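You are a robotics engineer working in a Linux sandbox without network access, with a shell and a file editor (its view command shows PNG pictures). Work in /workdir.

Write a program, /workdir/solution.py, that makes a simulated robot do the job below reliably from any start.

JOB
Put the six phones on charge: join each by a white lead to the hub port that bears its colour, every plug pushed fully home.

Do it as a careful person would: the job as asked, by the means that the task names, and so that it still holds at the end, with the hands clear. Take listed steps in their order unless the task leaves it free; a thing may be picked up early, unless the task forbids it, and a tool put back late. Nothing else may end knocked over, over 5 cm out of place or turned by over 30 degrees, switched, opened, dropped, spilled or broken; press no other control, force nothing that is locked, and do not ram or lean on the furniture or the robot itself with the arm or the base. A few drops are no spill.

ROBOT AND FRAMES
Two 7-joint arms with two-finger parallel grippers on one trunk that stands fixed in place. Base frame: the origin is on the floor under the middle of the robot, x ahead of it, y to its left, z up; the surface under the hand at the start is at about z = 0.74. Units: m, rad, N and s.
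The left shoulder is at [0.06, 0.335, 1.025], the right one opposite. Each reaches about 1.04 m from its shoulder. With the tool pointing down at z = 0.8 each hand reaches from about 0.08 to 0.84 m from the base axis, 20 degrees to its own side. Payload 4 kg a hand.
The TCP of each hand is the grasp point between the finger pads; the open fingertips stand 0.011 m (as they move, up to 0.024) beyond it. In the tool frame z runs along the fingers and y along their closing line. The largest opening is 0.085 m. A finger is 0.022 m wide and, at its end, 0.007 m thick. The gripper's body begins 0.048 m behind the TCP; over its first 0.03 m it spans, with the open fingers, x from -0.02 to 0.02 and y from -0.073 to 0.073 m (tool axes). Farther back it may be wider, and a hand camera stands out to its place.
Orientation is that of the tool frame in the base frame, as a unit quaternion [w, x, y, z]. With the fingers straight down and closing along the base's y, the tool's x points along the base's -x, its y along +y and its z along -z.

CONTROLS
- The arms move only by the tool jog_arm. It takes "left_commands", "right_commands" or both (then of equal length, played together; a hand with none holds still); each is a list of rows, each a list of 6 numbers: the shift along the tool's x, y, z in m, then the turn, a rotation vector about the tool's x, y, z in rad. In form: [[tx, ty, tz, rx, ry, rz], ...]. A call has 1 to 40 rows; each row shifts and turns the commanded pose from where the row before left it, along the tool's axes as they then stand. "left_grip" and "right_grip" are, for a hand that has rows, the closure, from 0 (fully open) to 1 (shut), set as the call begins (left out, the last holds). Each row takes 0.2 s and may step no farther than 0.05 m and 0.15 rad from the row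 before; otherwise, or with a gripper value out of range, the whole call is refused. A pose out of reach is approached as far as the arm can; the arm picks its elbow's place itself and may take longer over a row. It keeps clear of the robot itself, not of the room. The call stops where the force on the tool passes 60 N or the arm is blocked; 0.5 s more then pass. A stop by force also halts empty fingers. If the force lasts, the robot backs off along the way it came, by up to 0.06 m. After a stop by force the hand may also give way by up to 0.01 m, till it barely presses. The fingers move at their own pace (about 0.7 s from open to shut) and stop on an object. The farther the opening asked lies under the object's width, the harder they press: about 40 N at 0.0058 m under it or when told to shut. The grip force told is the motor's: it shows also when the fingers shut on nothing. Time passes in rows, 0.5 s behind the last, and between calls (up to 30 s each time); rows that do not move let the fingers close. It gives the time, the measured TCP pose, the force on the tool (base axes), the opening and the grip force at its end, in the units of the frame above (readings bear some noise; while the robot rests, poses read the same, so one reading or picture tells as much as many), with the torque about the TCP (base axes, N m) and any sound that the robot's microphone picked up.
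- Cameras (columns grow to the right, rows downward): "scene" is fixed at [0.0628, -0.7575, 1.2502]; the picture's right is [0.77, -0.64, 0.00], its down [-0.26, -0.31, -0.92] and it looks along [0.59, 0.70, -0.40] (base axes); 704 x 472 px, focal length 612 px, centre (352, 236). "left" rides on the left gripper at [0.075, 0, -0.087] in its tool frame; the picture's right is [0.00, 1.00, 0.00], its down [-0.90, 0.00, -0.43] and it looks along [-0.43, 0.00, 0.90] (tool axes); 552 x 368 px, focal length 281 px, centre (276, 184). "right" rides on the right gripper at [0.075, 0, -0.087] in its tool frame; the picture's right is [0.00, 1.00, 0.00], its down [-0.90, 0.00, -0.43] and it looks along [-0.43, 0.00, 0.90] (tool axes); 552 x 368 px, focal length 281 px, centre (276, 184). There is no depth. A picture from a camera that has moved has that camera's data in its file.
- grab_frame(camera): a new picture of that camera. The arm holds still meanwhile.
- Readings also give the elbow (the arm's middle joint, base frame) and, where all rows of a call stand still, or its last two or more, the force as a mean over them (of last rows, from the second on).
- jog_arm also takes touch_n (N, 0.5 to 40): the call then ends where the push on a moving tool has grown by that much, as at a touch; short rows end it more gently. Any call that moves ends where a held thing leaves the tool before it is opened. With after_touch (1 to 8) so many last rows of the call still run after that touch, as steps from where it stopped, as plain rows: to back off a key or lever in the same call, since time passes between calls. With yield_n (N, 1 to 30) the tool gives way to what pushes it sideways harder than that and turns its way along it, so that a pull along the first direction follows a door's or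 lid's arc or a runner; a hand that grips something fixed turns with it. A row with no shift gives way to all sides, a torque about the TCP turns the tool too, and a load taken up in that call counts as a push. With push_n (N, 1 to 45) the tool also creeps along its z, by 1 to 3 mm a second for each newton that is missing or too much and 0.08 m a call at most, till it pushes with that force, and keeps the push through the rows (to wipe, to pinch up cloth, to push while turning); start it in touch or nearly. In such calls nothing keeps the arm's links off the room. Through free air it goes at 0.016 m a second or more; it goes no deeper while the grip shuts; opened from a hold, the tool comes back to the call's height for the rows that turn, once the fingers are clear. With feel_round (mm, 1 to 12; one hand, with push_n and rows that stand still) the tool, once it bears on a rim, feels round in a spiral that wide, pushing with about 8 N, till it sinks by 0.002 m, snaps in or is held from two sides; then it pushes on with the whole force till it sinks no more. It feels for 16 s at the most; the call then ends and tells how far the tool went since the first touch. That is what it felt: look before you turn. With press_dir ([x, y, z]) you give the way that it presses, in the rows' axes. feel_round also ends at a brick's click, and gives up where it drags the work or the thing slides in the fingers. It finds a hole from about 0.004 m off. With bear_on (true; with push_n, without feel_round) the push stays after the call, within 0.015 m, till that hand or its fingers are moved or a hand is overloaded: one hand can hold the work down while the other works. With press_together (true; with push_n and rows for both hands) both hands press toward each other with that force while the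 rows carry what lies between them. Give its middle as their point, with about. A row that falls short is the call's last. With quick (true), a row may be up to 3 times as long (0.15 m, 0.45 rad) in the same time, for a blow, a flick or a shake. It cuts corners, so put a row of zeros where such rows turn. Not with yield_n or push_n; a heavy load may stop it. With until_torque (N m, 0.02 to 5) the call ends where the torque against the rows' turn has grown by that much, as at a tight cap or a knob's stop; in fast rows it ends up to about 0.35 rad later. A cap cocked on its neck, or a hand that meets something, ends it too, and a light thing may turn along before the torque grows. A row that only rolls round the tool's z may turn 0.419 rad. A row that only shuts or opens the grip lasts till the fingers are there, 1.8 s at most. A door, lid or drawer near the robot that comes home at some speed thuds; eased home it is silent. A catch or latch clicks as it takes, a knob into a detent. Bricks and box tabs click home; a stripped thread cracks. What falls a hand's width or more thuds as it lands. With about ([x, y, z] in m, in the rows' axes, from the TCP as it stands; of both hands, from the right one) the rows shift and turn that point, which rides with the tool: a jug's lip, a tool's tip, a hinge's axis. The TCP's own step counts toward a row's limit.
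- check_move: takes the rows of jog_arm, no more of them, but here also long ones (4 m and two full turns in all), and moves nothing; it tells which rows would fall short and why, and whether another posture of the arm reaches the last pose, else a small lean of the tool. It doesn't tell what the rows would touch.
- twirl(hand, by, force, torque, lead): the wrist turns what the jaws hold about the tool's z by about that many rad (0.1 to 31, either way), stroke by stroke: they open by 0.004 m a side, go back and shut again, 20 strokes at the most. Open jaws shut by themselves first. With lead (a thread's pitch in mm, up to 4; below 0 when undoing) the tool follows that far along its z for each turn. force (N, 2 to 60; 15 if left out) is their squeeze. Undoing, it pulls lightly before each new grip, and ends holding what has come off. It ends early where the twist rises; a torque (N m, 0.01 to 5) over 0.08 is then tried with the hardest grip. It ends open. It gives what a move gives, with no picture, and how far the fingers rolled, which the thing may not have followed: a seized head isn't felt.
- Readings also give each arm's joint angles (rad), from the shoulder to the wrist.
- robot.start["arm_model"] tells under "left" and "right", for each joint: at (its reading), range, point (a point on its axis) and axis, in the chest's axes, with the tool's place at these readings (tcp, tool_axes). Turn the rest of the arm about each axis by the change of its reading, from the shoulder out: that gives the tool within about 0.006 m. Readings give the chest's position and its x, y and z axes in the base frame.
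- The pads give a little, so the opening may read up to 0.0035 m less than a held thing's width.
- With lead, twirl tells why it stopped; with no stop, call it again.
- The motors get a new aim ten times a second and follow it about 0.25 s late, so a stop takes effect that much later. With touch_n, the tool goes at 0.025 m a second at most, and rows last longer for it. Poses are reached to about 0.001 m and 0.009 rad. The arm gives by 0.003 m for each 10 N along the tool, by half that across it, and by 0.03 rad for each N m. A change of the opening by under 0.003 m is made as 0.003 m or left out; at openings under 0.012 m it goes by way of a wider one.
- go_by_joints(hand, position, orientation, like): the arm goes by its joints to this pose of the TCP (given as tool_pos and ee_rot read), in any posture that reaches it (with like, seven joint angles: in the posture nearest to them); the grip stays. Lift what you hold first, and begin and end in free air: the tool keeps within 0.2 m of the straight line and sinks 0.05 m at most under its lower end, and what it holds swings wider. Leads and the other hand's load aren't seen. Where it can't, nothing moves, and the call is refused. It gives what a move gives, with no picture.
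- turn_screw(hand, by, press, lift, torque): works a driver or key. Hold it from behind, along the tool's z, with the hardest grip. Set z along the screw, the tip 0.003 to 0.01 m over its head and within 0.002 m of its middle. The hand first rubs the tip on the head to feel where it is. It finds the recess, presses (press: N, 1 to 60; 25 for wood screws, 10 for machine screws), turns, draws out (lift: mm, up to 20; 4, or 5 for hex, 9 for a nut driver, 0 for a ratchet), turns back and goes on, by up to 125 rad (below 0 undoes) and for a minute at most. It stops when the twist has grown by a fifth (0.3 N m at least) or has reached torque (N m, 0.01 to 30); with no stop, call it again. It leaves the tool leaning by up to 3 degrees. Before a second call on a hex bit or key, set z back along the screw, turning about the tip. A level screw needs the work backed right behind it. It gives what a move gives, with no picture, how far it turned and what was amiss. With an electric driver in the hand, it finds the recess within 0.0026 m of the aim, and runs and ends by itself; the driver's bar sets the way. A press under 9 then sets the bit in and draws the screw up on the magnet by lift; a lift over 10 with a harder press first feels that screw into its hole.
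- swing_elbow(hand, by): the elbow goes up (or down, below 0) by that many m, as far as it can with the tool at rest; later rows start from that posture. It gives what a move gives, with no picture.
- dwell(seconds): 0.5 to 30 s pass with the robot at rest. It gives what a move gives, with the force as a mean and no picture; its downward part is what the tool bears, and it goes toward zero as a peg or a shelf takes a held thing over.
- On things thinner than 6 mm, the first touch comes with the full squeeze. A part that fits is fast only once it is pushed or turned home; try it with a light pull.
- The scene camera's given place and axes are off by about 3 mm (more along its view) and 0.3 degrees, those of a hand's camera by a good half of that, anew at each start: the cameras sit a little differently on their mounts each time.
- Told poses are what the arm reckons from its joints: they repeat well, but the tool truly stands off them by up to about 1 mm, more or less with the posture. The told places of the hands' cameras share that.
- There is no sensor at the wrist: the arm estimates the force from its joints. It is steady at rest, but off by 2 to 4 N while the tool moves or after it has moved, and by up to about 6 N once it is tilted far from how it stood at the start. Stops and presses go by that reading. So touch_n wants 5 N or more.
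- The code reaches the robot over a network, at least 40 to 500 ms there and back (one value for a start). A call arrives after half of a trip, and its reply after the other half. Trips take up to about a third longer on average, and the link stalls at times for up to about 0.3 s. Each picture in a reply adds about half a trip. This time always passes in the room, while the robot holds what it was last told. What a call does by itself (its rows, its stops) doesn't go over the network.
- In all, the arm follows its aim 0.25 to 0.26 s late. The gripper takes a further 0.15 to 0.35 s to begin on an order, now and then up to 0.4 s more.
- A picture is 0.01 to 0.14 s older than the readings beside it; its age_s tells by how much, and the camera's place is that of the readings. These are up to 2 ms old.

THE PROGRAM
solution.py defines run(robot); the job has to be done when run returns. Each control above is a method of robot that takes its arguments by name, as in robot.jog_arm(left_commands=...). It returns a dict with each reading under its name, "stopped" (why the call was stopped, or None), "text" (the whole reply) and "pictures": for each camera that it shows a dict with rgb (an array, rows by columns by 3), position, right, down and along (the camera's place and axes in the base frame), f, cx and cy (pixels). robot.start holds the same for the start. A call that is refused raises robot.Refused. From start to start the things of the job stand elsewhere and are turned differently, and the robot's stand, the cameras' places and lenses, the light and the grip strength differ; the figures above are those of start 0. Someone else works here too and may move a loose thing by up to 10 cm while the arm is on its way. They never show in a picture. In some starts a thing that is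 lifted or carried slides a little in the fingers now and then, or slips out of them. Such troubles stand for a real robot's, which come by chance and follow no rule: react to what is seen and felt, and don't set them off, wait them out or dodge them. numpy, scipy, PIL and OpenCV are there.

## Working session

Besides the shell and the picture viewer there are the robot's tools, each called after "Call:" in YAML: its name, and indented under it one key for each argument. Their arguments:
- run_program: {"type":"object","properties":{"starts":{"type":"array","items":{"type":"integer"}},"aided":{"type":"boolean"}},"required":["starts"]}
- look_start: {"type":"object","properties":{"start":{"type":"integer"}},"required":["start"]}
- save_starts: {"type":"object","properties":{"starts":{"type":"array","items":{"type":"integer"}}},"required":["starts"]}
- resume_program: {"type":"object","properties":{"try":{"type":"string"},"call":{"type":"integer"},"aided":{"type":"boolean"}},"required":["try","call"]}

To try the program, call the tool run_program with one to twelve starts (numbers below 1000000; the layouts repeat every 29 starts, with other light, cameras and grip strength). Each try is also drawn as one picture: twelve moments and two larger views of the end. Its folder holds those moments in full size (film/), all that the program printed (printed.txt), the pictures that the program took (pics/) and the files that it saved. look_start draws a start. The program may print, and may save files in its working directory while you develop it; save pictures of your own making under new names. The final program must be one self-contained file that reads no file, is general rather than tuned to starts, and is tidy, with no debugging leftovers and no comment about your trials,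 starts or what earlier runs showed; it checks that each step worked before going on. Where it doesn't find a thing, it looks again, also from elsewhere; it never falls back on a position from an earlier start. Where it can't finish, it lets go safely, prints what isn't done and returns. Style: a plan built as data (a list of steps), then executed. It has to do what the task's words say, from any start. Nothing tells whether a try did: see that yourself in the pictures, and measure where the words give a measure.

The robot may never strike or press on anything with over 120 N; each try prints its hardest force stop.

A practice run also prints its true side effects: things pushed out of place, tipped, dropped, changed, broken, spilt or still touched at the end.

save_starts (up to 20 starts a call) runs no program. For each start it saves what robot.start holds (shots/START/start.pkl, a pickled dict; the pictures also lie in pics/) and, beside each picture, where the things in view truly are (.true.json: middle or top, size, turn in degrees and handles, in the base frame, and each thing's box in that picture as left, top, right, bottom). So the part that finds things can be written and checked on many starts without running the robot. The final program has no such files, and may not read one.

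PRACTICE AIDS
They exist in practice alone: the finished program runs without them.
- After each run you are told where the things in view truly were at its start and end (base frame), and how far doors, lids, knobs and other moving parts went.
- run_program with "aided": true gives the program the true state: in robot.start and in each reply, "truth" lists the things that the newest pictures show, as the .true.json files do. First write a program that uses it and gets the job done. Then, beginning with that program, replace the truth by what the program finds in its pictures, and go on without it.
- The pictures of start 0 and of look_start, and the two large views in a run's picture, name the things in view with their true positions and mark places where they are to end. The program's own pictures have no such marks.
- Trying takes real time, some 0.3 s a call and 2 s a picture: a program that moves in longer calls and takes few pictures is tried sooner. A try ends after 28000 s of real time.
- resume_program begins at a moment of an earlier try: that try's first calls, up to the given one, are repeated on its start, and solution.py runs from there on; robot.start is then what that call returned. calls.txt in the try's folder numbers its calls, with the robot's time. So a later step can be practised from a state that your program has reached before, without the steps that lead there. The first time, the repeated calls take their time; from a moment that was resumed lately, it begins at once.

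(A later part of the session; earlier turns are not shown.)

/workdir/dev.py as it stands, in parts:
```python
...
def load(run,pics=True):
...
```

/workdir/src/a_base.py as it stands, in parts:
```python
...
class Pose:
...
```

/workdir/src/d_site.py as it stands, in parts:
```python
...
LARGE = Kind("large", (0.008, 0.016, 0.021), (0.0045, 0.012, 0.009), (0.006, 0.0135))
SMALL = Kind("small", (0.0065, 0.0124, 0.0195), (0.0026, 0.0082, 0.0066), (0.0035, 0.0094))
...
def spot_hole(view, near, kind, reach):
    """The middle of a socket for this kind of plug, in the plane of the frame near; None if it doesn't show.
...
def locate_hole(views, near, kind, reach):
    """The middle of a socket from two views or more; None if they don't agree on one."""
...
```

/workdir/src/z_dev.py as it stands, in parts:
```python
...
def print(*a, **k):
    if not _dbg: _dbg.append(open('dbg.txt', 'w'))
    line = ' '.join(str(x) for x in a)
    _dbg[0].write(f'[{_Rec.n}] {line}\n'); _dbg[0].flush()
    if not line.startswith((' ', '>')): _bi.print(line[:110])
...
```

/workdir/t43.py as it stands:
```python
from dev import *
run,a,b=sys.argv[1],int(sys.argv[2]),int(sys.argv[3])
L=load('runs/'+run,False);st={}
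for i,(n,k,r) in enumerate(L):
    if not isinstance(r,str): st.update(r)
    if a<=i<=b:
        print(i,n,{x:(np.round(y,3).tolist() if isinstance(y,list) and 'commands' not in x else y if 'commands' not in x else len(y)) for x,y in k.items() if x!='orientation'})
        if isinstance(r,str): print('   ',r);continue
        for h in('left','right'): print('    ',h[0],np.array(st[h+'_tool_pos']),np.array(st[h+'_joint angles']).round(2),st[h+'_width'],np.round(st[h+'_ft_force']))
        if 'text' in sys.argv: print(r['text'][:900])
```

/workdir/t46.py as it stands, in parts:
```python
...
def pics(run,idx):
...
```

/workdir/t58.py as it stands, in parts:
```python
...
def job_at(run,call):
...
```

```bash
cd /workdir && grep -v "push \|  far \| near \| held \| touch \| aim \| hole \|heard snap\|turn to it\|REFUSED\|OFF\|again" runs/032_start87/dbg.txt | sed 's/array//' | cut -c1-150 | awk -F'[][]' '$2>=440' | grep -v "plugs left\|presenting" | head -150
```

```text
[441] > port 3: take its other plug 808.9
[452] > port 3: take its other plug 828.3
[454]    heard thud go_by_joints 832.7
[462]    hang left [-4. -0. -2.] ypr [-2.  0. -1.]
[468] > port 3: hold both plugs tip first 858.3
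[489]    hang right [ 9. -1. 14.] ypr [42.  4.  4.]
[496]    hang right [ 1. -4. -1.] ypr [1. 3. 4.]
[502] > port 3: plug it into the phone 932.0
[538] > port 3: plug it into the hub 981.0
[539]    heard thud jog_arm 982.5
[540] port 3: plug it into the hub: dropped on purpose
[540] > port 3: take back a lead that is left half done 985.1
[555]    heard pop jog_arm 1028.3
[557] > port 3: take its other plug 1030.7
[573]    hang left [ 16. -23.  33.] ypr [99. 39. 17.]
[581]    hang left [-3. -1. -1.] ypr [12. 37. 15.]
[593]    bend 62 38 -5
[596]    taut [-0.001 -0.041  0.088] [ 1.9 -0.3 -5.1]
[608]    hang left [-18.   1. -47.] ypr [16.  3. 12.]
[615]    hang left [0. 3. 2.] ypr [11.  3. 12.]
[621] > port 3: hold both plugs tip first 1191.0
[639]    taut [0.001 0.028 0.061] [-0.1 -1.6 -5.2]
[655]    hang right [-11.  28. -17.] ypr [-35.   0. -25.]
[662]    hang right [1. 2. 2.] ypr [ -7.  -2. -24.]
[668] > port 3: plug it into the phone 1305.2
[703] > port 3: plug it into the hub 1356.1
[740] > see which plug was heard to come out 1411.7
[747] > port 4: pick a lead up 1428.4
[754]   plugs right (0.2, 0.26) l[ 0.035 -0.262] 165 0.95 0.00 c3.23; s[ 0.223 -0.145] 2 0.93 0.77 c3.92; l[ 0.222 -0.103] 4 0.90 0.13 c4.89;
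[758]   plugs right (0.3, 0.1) l[ 0.223 -0.104] 2 0.97 0.06 c4.65; s[ 0.224 -0.146] 0 0.91 0.61 c3.44;
[762]   plugs right (0, 0.24) l[ 0.036 -0.263] 167 0.95 0.01 c3.25; l[-0.174  0.011] 120 0.92 0.18 c7.80;
[769]    pinch right large 0 1.2
[788] > port 4: pick a lead up 1509.6
[807]    pinch left large 0 3.0
[809] port 4: pick a lead up: the fingers could not get round the plug
[809] > port 4: pick a lead up 1547.1
[819]    drag left large [0.08 0.   0.  ] 0.1
[822] > port 4: pick a lead up 1577.1
[845]    pinch left large 0 -0.4
[848] > port 4: take its other plug 1628.5
[871]    hang right [-10.   9.  17.] ypr [ 8. 27. 12.]
[880]    bend 52 28 -3
[883]    taut [-0.001  0.03   0.065] [ 1.  -0.3 -5.5]
[896]    hang right [-13.   9.  -0.] ypr [-5.  6.  9.]
[902] > port 4: hold both plugs tip first 1733.0
[923]    hang left [24.  6.  3.] ypr [-60.   9.   2.]
[930]    hang left [ 5.  3. -1.] ypr [-58.  11.   2.]
[943]    hang left [-2.  9.  8.] ypr [-65.   8.  -1.]
[950]    hang left [ -2.  -6. -10.] ypr [-37.   9.   2.]
[956] > port 4: plug it into the phone 1891.1
[959]    KINK -30
[962]    taut [ 0.    -0.029  0.06 ] [ 2.9 -0.9 -1.8]
[975]    hang left [ -8. -26. -15.] ypr [ -8. -19.   2.]
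[979]    pushed 3.8
[981]    pushed 10.4
[990]    bend 42 -18 37
[993]    taut [ 0.    -0.029  0.063] [ 1.9 -2.1 -4.2]
[1009]    unseen 0.5 None
[1023]    unseen 0.48 None
[1036]    unseen 0.46 None
[1049]    unseen 0.49 None
[1050] port 4: plug it into the phone: the plug was not seen to hang handily
[1050] > port 4: take its other plug 2176.0
[1068]    hang left [  1. -12. -18.] ypr [-51.  -7.  -1.]
[1075]    hang left [ 1. -6. -2.] ypr [-31.  -7.  -1.]
[1081] > port 4: plug it into the phone 2246.4
[1120] > port 4: plug it into the hub 2296.2
[1160] > port 5: pick a lead up 2355.9
[1168]   plugs right (0.2, 0.26) l[ 0.289 -0.302] 36 0.97 0.02 c3.18; l[ 0.222 -0.103] 2 0.92 0.10 c4.79; s[ 0.224 -0.145] 2 0.91 0.74 c3.85; s[ 0.008
[1175]    pinch right small 0 3.1
[1177] port 5: pick a lead up: the fingers could not get round the plug
[1177] > port 5: pick a lead up 2395.9
[1181]   plugs right (0.2, 0.26) l[ 0.289 -0.303] 36 0.97 0.03 c3.19; l[ 0.223 -0.103] 2 0.93 0.17 c4.98; s[ 0.224 -0.145] 2 0.91 0.69 c3.68; s[ 0.011
[1185]   plugs right (0.3, 0.1) s[ 0.223 -0.145] 2 0.94 0.65 c3.58; l[ 0.289 -0.303] 34 0.92 0.01 c3.13; l[ 0.222 -0.104] 0 0.91 0.09 c4.75;
[1189]   plugs right (0, 0.24) s[ 0.013 -0.311] -2 0.85 0.27 c2.51;
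[1195]    drag right small [0.   0.05 0.  ] 0.0
[1198] > port 5: pick a lead up 2436.6
[1214]   plugs right (0.2, 0.26) l[ 0.29  -0.302] 36 0.97 0.02 c3.17; s[ 0.224 -0.145] 2 0.92 0.72 c3.77; l[ 0.223 -0.103] 4 0.91 0.16 c4.97; l[ 0.017
[1218]   plugs right (0.3, 0.1) s[ 0.223 -0.145] 2 0.94 0.63 c3.51; l[ 0.289 -0.304] 34 0.93 0.01 c3.13; l[ 0.222 -0.104] 0 0.92 0.07 c4.70;
[1222]   plugs right (0, 0.24) s[ 0.017 -0.294] 135 0.84 0.00 c0.57;
[1229]    pinch right small 0 -0.4
[1232] > port 5: take its other plug 2507.6
[1252]    hang left [ 2. -3. 57.] ypr [-16.  -2.   8.]
[1259]    hang left [ 2. -8. -1.] ypr [-10.  -3.   7.]
[1265] > port 5: hold both plugs tip first 2575.2
[1285]    hang right [ 8. 13. 45.] ypr [-179.   66.    1.]
[1299]    unseen 0.56 (([ 0., 12., -7.]), -10.0, 116)
[1312]    unseen 0.56 (([  8.,   4., -17.]), -79.0, 116)
[1320]    hang right [ -4.  -2. -23.] ypr [-151.   62.   -3.]
[1322] port 5: hold both plugs tip first: the plug was not seen to hang handily
[1322] > port 5: take its other plug 2794.7
[1340]    hang right [ 1. 18. 43.] ypr [-173.   63.    1.]
[1354]    unseen 0.52 (([-6.,  7., -7.]), -5.0, 116)
[1367]    hang right [  1.   0. -12.] ypr [61. 66.  1.]
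[1380]    unseen 0.51 (([-5.,  5., -5.]), 14.0, 116)
[1381] port 5: take its other plug: the plug was not seen to hang handily
[1381] > port 5: take its other plug 3032.1
[1407]    hang right [ 2. 35. 39.] ypr [178.  60.  -8.]
[1421]    unseen 0.57 (([-3., 10., -3.]), 23.0, 116)
[1434]    unseen 0.52 (([  7.,   5., -13.]), -47.0, 116)
[1448]    unseen 0.59 (([  8.,  -3., -23.]), -116.0, 116)
[1451] port 5: take its other plug: the plug was not seen to hang handily
[1451] > port 5: take its other plug 3294.3
[1463]    hang right [ 0. 37. 42.] ypr [-176.   63.   -0.]
[1477]    unseen 0.59 (([-3., 13., -6.]), -4.0, 116)
[1484]    hang right [ -2.   5. -11.] ypr [64. 63.  2.]
[1497]    unseen 0.55 (([-7.,  6., -4.]), 12.0, 116)
[1498] port 5: take its other plug: the plug was not seen to hang handily
[1498] > port 5: take its other plug 3473.4
[1510]    hang right [-2. 36. 42.] ypr [-177.   63.    1.]
[1524]    unseen 0.54 (([-2., 12., -6.]), -3.0, 116)
[1537]    unseen 0.59 (([  9.,   6., -17.]), -73.0, 116)
[1551]    hang right [ 14.   9. -36.] ypr [150.  39.  15.]
[1552] port 5: take its other plug: the plug was not seen to hang handily
[1566] > port 5: pick a lead up 3722.0
[1582]   plugs right (0.2, 0.26) s[ 0.224 -0.145] 0 0.93 0.77 c3.92; l[ 0.222 -0.103] 4 0.91 0.13 c4.89;
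[1586]   plugs right (0.3, 0.1) s[ 0.223 -0.146] 0 0.95 0.61 c3.46; l[ 0.222 -0.104] 2 0.91 0.07 c4.70;
[1590]   plugs right (0, 0.24)
[1596]    drag right small [0.1  0.06 0.  ] 0.1
[1599] > port 5: pick a lead up 3781.1
[1615]   plugs right (0.2, 0.26) s[ 0.247 -0.132] 9 0.92 0.02 c1.69; l[ 0.227 -0.1  ] -4 0.90 0.11 c4.89;
[1622]    pinch right small 15 -0.6
[1625] > port 5: take its other plug 3827.9
[1644]    hang left [3. 2. 7.] ypr [-5. -2. 25.]
[1650] > port 5: hold both plugs tip first 3876.7
[1675]    hang right [-12.  10.  15.] ypr [-80.   2.  15.]
[1683]    hang right [-5.  5. -1.] ypr [ 3. -1. 15.]
[1690] > port 5: plug it into the phone 3960.1
[1691] port 5: plug it into the phone: the plug slipped out of the right hand
[1691] > free the cord after a slip 3962.1
[1693] > port 5: take its other plug 3965.1
[1704]    hang right [-15.   7.  12.] ypr [-40.   1.  14.]
[1712]    hang right [-2. -1. -0.] ypr [ 2. -0. 14.]
[1718] > port 5: plug it into the phone 4018.2
[1759] > port 5: plug it into the hub 4073.7
[1761] port 5: plug it into the hub: dropped on purpose
[1761] > port 5: take back a lead that is left half done 4077.8
[1775]    heard pop jog_arm 4117.9
[1777] > port 5: take its other plug 4120.3
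[1795]    hang left [ 24. -30.  36.] ypr [ 26.  42. -17.]
[1802]    hang left [-0.  1.  1.] ypr [ -9.  40. -17.]
[1812]    bend 65 41 -5
[1816]    taut [ 0.    -0.044  0.097] [ 1.  -2.3 -2.1]
[1830]    hang left [-12.  -4. -47.] ypr [28.  4. -9.]
[1838]    hang left [-5.  0. -2.] ypr [-6.  4. -9.]
[1844] > port 5: hold both plugs tip first 4288.0
[1860]    taut [-0.     0.025  0.055] [ 0.1 -0.6 -4.7]
[1873]    hang right [ 2. 33. -9.] ypr [-12.  -8. -24.]
[1879] > port 5: plug it into the phone 4356.8
[1919] > port 5: plug it into the hub 4409.2
```

View /workdir/v/m1.png

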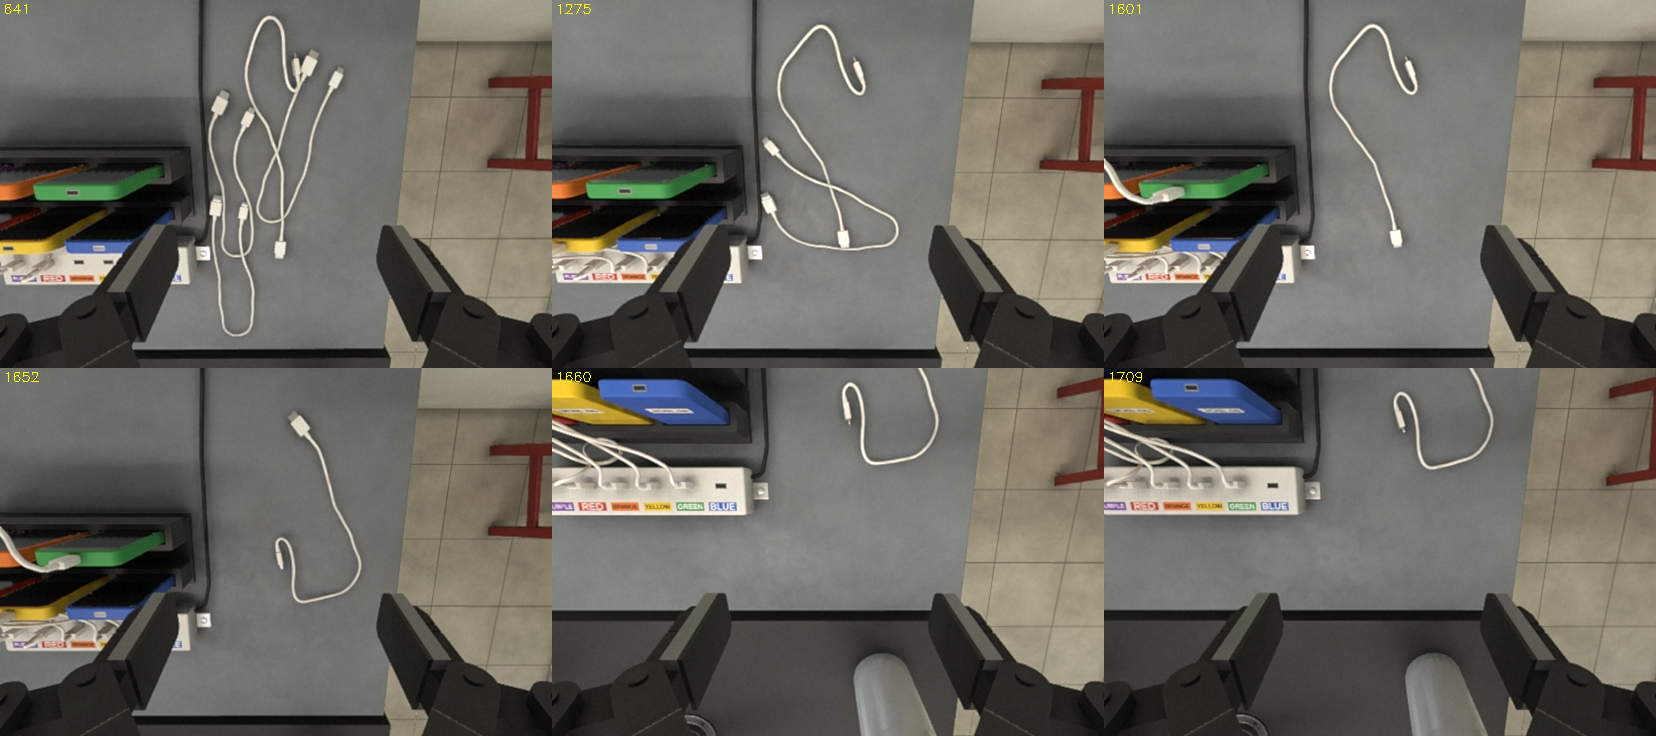

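```bash
cd /workdir && grep -v "  far \| near \| touch \| aim \|turn to it\|REFUSED\|OFF\|again" runs/032_start87/dbg.txt | sed 's/array//' | cut -c1-150 | awk -F'[][]' '$2>=1935' | grep -v "plugs left\|presenting" | awk '!/push /||(NR%3==0)' | head -90; grep -n "not get" -B3 runs/032_start87/dbg.txt | cut -c1-260 | head -8
```

```text
[1935]     held 0.57 err [ 0.6 -0.   0.7] yaw 1 tilt 0/1 moved [-0.3  0.1 -0.1] grip [ 0.7 -0.3 -4. ] lean 36
[1939]     push [ 0.1 -0.3 -1.7] [3. 1. 5.]
[1942]     push [ 0.2  0.  -4.7] [-1.  6. 21.]
[1943]    heard snap jog_arm 4455.6
[1948] > see which plug was heard to come out 4462.0
[1955] > port 3: take back a lead that is left half done 4479.4
[1967]    heard pop jog_arm 4517.6
[1968] > port 3: take its other plug 4518.6
[1976] port 3: take its other plug: the left arm did not get where it was sent: None
[1976] > port 3: take its other plug 4535.6
[1979]    heard pop go_by_joints 4540.8
[1991]    hang right [ 10.  27. -19.] ypr [-43.   2. -12.]
[1998]    hang right [-3.  4.  0.] ypr [ -2.   2. -12.]
[2004]     held 0.68  moved [-0.   0.2  0. ] grip [-1.  -0.2 -4.6] lean 35
[2004] > port 3: hold both plugs tip first 4601.2
[2017]    taut [ 0.    -0.027  0.058] [ 0.6 -1.8 -3.2]
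[2030]    hang left [ -3. -32. -18.] ypr [ -8. -25.  -9.]
[2037]     held 0.66  moved [-0.4 -0.  -0.2] grip [-0.1  0.  -3.6] lean 35
[2037] > port 3: plug it into the phone 4679.2
[2054]     held 0.72  moved [2.7 0.  1.3] grip [-2.5 -0.2 -7.2] lean 35
[2056]     held 0.73  moved [-0.2 -0.1 -0.1] grip [-2.4 -0.2 -7. ] lean 35
[2056]    hole [-3.3  0.3  1.7]
[2061]     held 0.69  moved [0.1 0.2 0. ] grip [-2.5 -0.4 -7.1] lean 35
[2069]     push [ 0.8  0.1 -1.1] [-1. -0.  6.]
[2072]     push [ 1.1  0.2 -4.5] [-1. -0. 14.]
[2073]    heard snap jog_arm 4729.7
[2077] > port 3: plug it into the hub 4733.7
[2088]     held 0.7  moved [-0.1  0.  -0. ] grip [-0.  -0.  -3.5] lean 35
[2090]     held 0.68  moved [-0.1  0.1 -0.1] grip [ 0.  -0.1 -3.3] lean 35
[2090]    hole [-1.1 -0.5  1.6]
[2095]     held 0.67  moved [-0.3  0.  -0.2] grip [ 0.2 -0.2 -3. ] lean 35
[2098]     push [ 0.2  0.9 -4.3] [ 2.  1. -1.]
[2101]     push [ 0.9 -0.3 -5.9] [-2.  4. 18.]
[2104]     push [ 1.6 -1.  -6. ] [-4.  5. 39.]
[2107]     push [  3.   -1.4 -14.7] [ 0.  1. 40.]
[2110]     push [  4.5  -1.6 -18.6] [-1.  2. 59.]
[2111]    STUCK
[2114] port 3: plug it into the hub: the plug got away at the socket
[2114] > see which plug was heard to come out 4789.1
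[2122] > port 3: take back a lead that is left half done 4802.9
[2138]    STOPPED jog_arm stopped in row 5 (right hand): the arm was blocked; the commanded pose is now the measured one
[2146] port 3: take back a lead that is left half done: the plug did not come out
[2146] > port 3: take back a lead that is left half done 4855.3
[2163]    STOPPED jog_arm stopped in row 5 (right hand): the arm was blocked; the commanded pose is now the measured one
[2171] port 3: take back a lead that is left half done: the plug did not come out
[2171] > port 3: take back a lead that is left half done 4912.1
[2185]    heard pop jog_arm 4952.4
[2187] > port 3: take its other plug 4955.1
[2193] port 3: take its other plug: the left arm has no safe way to [0.523 0.3   1.1  ]
[2193] > port 3: take its other plug 4960.3
[2198] port 3: take its other plug: the left arm has no safe way to [0.523 0.3   1.1  ]
[2198] > port 3: take its other plug 4960.3
[2203] port 3: take its other plug: the left arm has no safe way to [0.523 0.3   1.1  ]
[2203] > port 3: take its other plug 4960.3
[2208] port 3: take its other plug: the left arm has no safe way to [0.523 0.3   1.1  ]
[2208] > port 3: lay it out if it is held amiss 4960.3
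[2213] port 3: lay it out if it is held amiss: the left arm has no safe way to [0.523 0.3   1.1  ]
[2213] > port 3: take its other plug 4960.3
[2218] port 3: take its other plug: the left arm has no safe way to [0.523 0.3   1.1  ]
[2231] Not done: port 3: take its other plug. Phones that are not on charge: orange, blue.
125-[441] > port 3: take its other plug 808.9
126-[452]    STOPPED go_by_joints stopped (right hand): the held thing left the tool; the commanded pose is now the measured one
127-[452]    OFF left [-0.27  0.18  0.02 -0.44  0.02  0.49  0.29]
128:[452] port 3: take its other plug: the left arm did not get where it was sent: stopped (right hand): the held thing left the tool; the commanded pose is now the measured one
--
232-[796]   plugs left (0.3, 0.1) s[ 0.223 -0.145] -2 0.87 0.68 c11.82; l[ 0.222 -0.104] -2 0.85 0.17 c7.62;
233-[800]   plugs left (0, 0.24) l[-0.175  0.01 ] 124 0.86 0.31 c2.77;
234-[807]    pinch left large 0 3.0
```

```bash
cd /workdir && export OMP_NUM_THREADS=1 && sed -n 54,100p src/d_site.py; grep "REFUSED" runs/032_start87/dbg.txt | tail -3 | cut -c1-200; python3 t43.py 032_start87 2187 2189 | cut -c1-170; cat > t62.py <<'EOF'
from t58 import *
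import re
for run in ('029_start14','032_start87','032_start92'):
    L=load('runs/'+run,False)
    for l in open(f'runs/{run}/dbg.txt'):
        if '> see which' in l:
            c=int(re.match(r'\[(\d+)\]',l)[1]);j=job_at(run,c);g=[i for i in range(c+1,c+14) if L[i][0]=='grab_frame'][:3];V=pics(run,g)
            out=[]
            for k in j.links:
                for kind in k.plugged:
                    near=Pose(k.holes[kind],j.hub.rot);cs=[]
                    for v in V: spot_hole.c=0;spot_hole(v,near,kind,.005);cs.append(round(spot_hole.c,2))
                    if max(cs)>.08: out.append((k.colour,kind.name,cs,locate_hole(V,near,kind,.005) is not None))
            free=[]
            for k in j.links:
                for kind in (LARGE,SMALL):
                    if kind not in k.plugged:
                        near=Pose(k.holes[kind],j.hub.rot);cs=[]
                        for v in V: spot_hole.c=0;spot_hole(v,near,kind,.005);cs.append(round(spot_hole.c,2))
                        free.append((kind.name[0],cs))
            print(run,c,g,out,'\n    free',free[:6])
EOF
python3 t62.py
```

```text
    """The middle of a socket for this kind of plug, in the plane of the frame near; None if it doesn't show.

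    A socket is darker than its rim on all four sides; less so from afar, where the picture blurs it."""
    if not view.sees(near.pos, 12):
        return None
    depth, width = kind.hole
    band = 0.7 * MM
    sheet = Sheet(near, reach + 0.006, reach + 0.01, 0.15 * MM)
    flat = view.flatten(sheet, np.log(view.rgb.mean(2) + 20))
    rises = []
    for size, at in (((band, width - 2 * MM), X[:2]), ((depth - MM, band), Y[:2])):
        for side in (1, -1):
            rim, inside = (sheet.mean(flat, size, tuple(side * at * (vec(depth, width) + way * band) / 2))
                           for way in (1, -1))
            rises.append(np.maximum(rim - inside, 0))
    place, contrast = sheet.peak(sheet.only_middle(np.prod(rises, 0) ** 0.25, reach))
    spot_hole.c=contrast  # DEV
    inside = np.abs(near.local(place)).max() < reach - 2 * sheet.step
    return place if inside and contrast > np.clip(0.02 / norm(near.pos - view.eye), 0.06, 0.13) else None


def locate_hole(views, near, kind, reach):
    """The middle of a socket from two views or more; None if they don't agree on one."""
    seen = [(view, spot_hole(view, near, kind, reach)) for view in views]
    seen = [(view, place) for view, place in seen if place is not None]
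    if len(seen) < 2:
        return None
    place, miss = meeting_point(*zip(*seen))
    return place if miss < 1.2 * MM else None


def measure_hub(views, rough):
    """The frame of the hub's top, from its ports; None if too few of them show. The rough one may be a port off."""
    spots = [locate_hole(views, rough.shifted(y * rough.rot[:, 1]), LARGE, 0.012)
             for y in (np.arange(len(PORT_ROW) + 2) - 3.5) * PORT_PITCH]
    rows = [[(y, place) for y, place in zip(PORT_ROW, spots[first:]) if place is not None] for first in (1, 0, 2)]
    found = max(rows, key=len)
    if len(found) < 4 or found[-1][0] - found[0][0] < 4.5 * PORT_PITCH:
        return None
    slope, middle = np.polyfit([y for y, _ in found], np.array([place for _, place in found]), 1)
    if max(norm(middle + y * slope - place) for y, place in found) > 3 * MM:
        return None
    return Pose(middle, turn(Z, bearing(slope) - 90))


def find_sockets(views, hub):
    """The middles of the sockets in the phones' tops: colourless spots in a coloured edge."""
[2229]    REFUSED go_by_joints it found no way there; nothing moved
[2230]    REFUSED go_by_joints it found no way there; nothing moved
[2231]    REFUSED go_by_joints it found no way there; nothing moved
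2187 jog_arm {'left_commands': 5}
     l [0.6623 0.0215 0.982 ] [ 0.22  0.84 -0.07  0.92 -0.48  1.27  1.43] 0.0168 [ 1.  0. -2.]
     r [ 0.6647 -0.0637  0.9879] [ 0.08  0.82 -0.03  1.06 -0.76  1.28 -1.43] 0.0068 [ 2. -3.  1.]
2188 go_by_joints {'hand': 'left', 'position': [0.592, 0.161, 1.121], 'like': [-0.433, 0.661, -0.942, 1.076, 0.001, 1.387, 2.802]}
     l [0.5929 0.1604 1.1207] [-0.43  0.66 -0.94  1.08 -0.    1.39  2.8 ] 0.0163 [ 1. -1.  0.]
     r [ 0.6648 -0.0649  0.9859] [ 0.08  0.83 -0.03  1.06 -0.76  1.28 -1.43] 0.0068 [ 0. -3. -0.]
2189 go_by_joints {'hand': 'left', 'position': [0.523, 0.3, 1.1], 'like': [-0.311, 0.431, 0.003, 1.311, -0.579, 1.605, -1.217]}
    it found no way there; nothing moved
029_start14 444 [447, 449, 451] [('purple', 'small', [0.14, 0.1, 0.05], True)] 
    free [('l', [0.12, 0.13, 0.13]), ('s', [0.16, 0.17, 0.17]), ('l', [0.13, 0.13, 0.13]), ('s', [0.1, 0.11, 0.1]), ('l', [0.13, 0.13, 0.14]), ('s', [0.08, 0.09, 0.07])]
032_start87 740 [743, 745, 747] [] 
    free [('l', [0.37, 0.38, 0.38]), ('s', [0.49, 0.43, 0.42]), ('l', [0.07, 0.09, 0.11]), ('s', [0.37, 0.34, 0.4]), ('l', [0.38, 0.38, 0.43]), ('s', [0.39, 0.37, 0.26])]
032_start87 1948 [1951, 1953, 1955] [('red', 'small', [0.14, 0.15, 0.12], False), ('orange', 'small', [0.11, 0.18, 0.09], True), ('yellow', 'large', [0.04, 0.05, 0.09], False), ('green', 'large', [0.04, 0.04, 0.1], False)] 
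    free [('l', [0.39, 0.4, 0.44]), ('s', [0.37, 0.39, 0.26])]
032_start87 2114 [2118, 2120, 2122] [('red', 'small', [0.1, 0.14, 0.14], False)] 
    free [('l', [0.36, 0.32, 0.35]), ('l', [0.38, 0.4, 0.42]), ('s', [0.37, 0.4, 0.3])]
032_start92 938 [941, 943, 945] [] 
    free [('l', [0.17, 0.16, 0.17]), ('s', [0.21, 0.23, 0.22]), ('l', [0.18, 0.17, 0.18]), ('s', [0.15, 0.15, 0.16]), ('l', [0.18, 0.17, 0.18]), ('s', [0.13, 0.12, 0.12])]
032_start92 1585 [1588, 1590, 1592] [] 
    free [('l', [0.18, 0.17, 0.18]), ('s', [0.14, 0.12, 0.12])]
```

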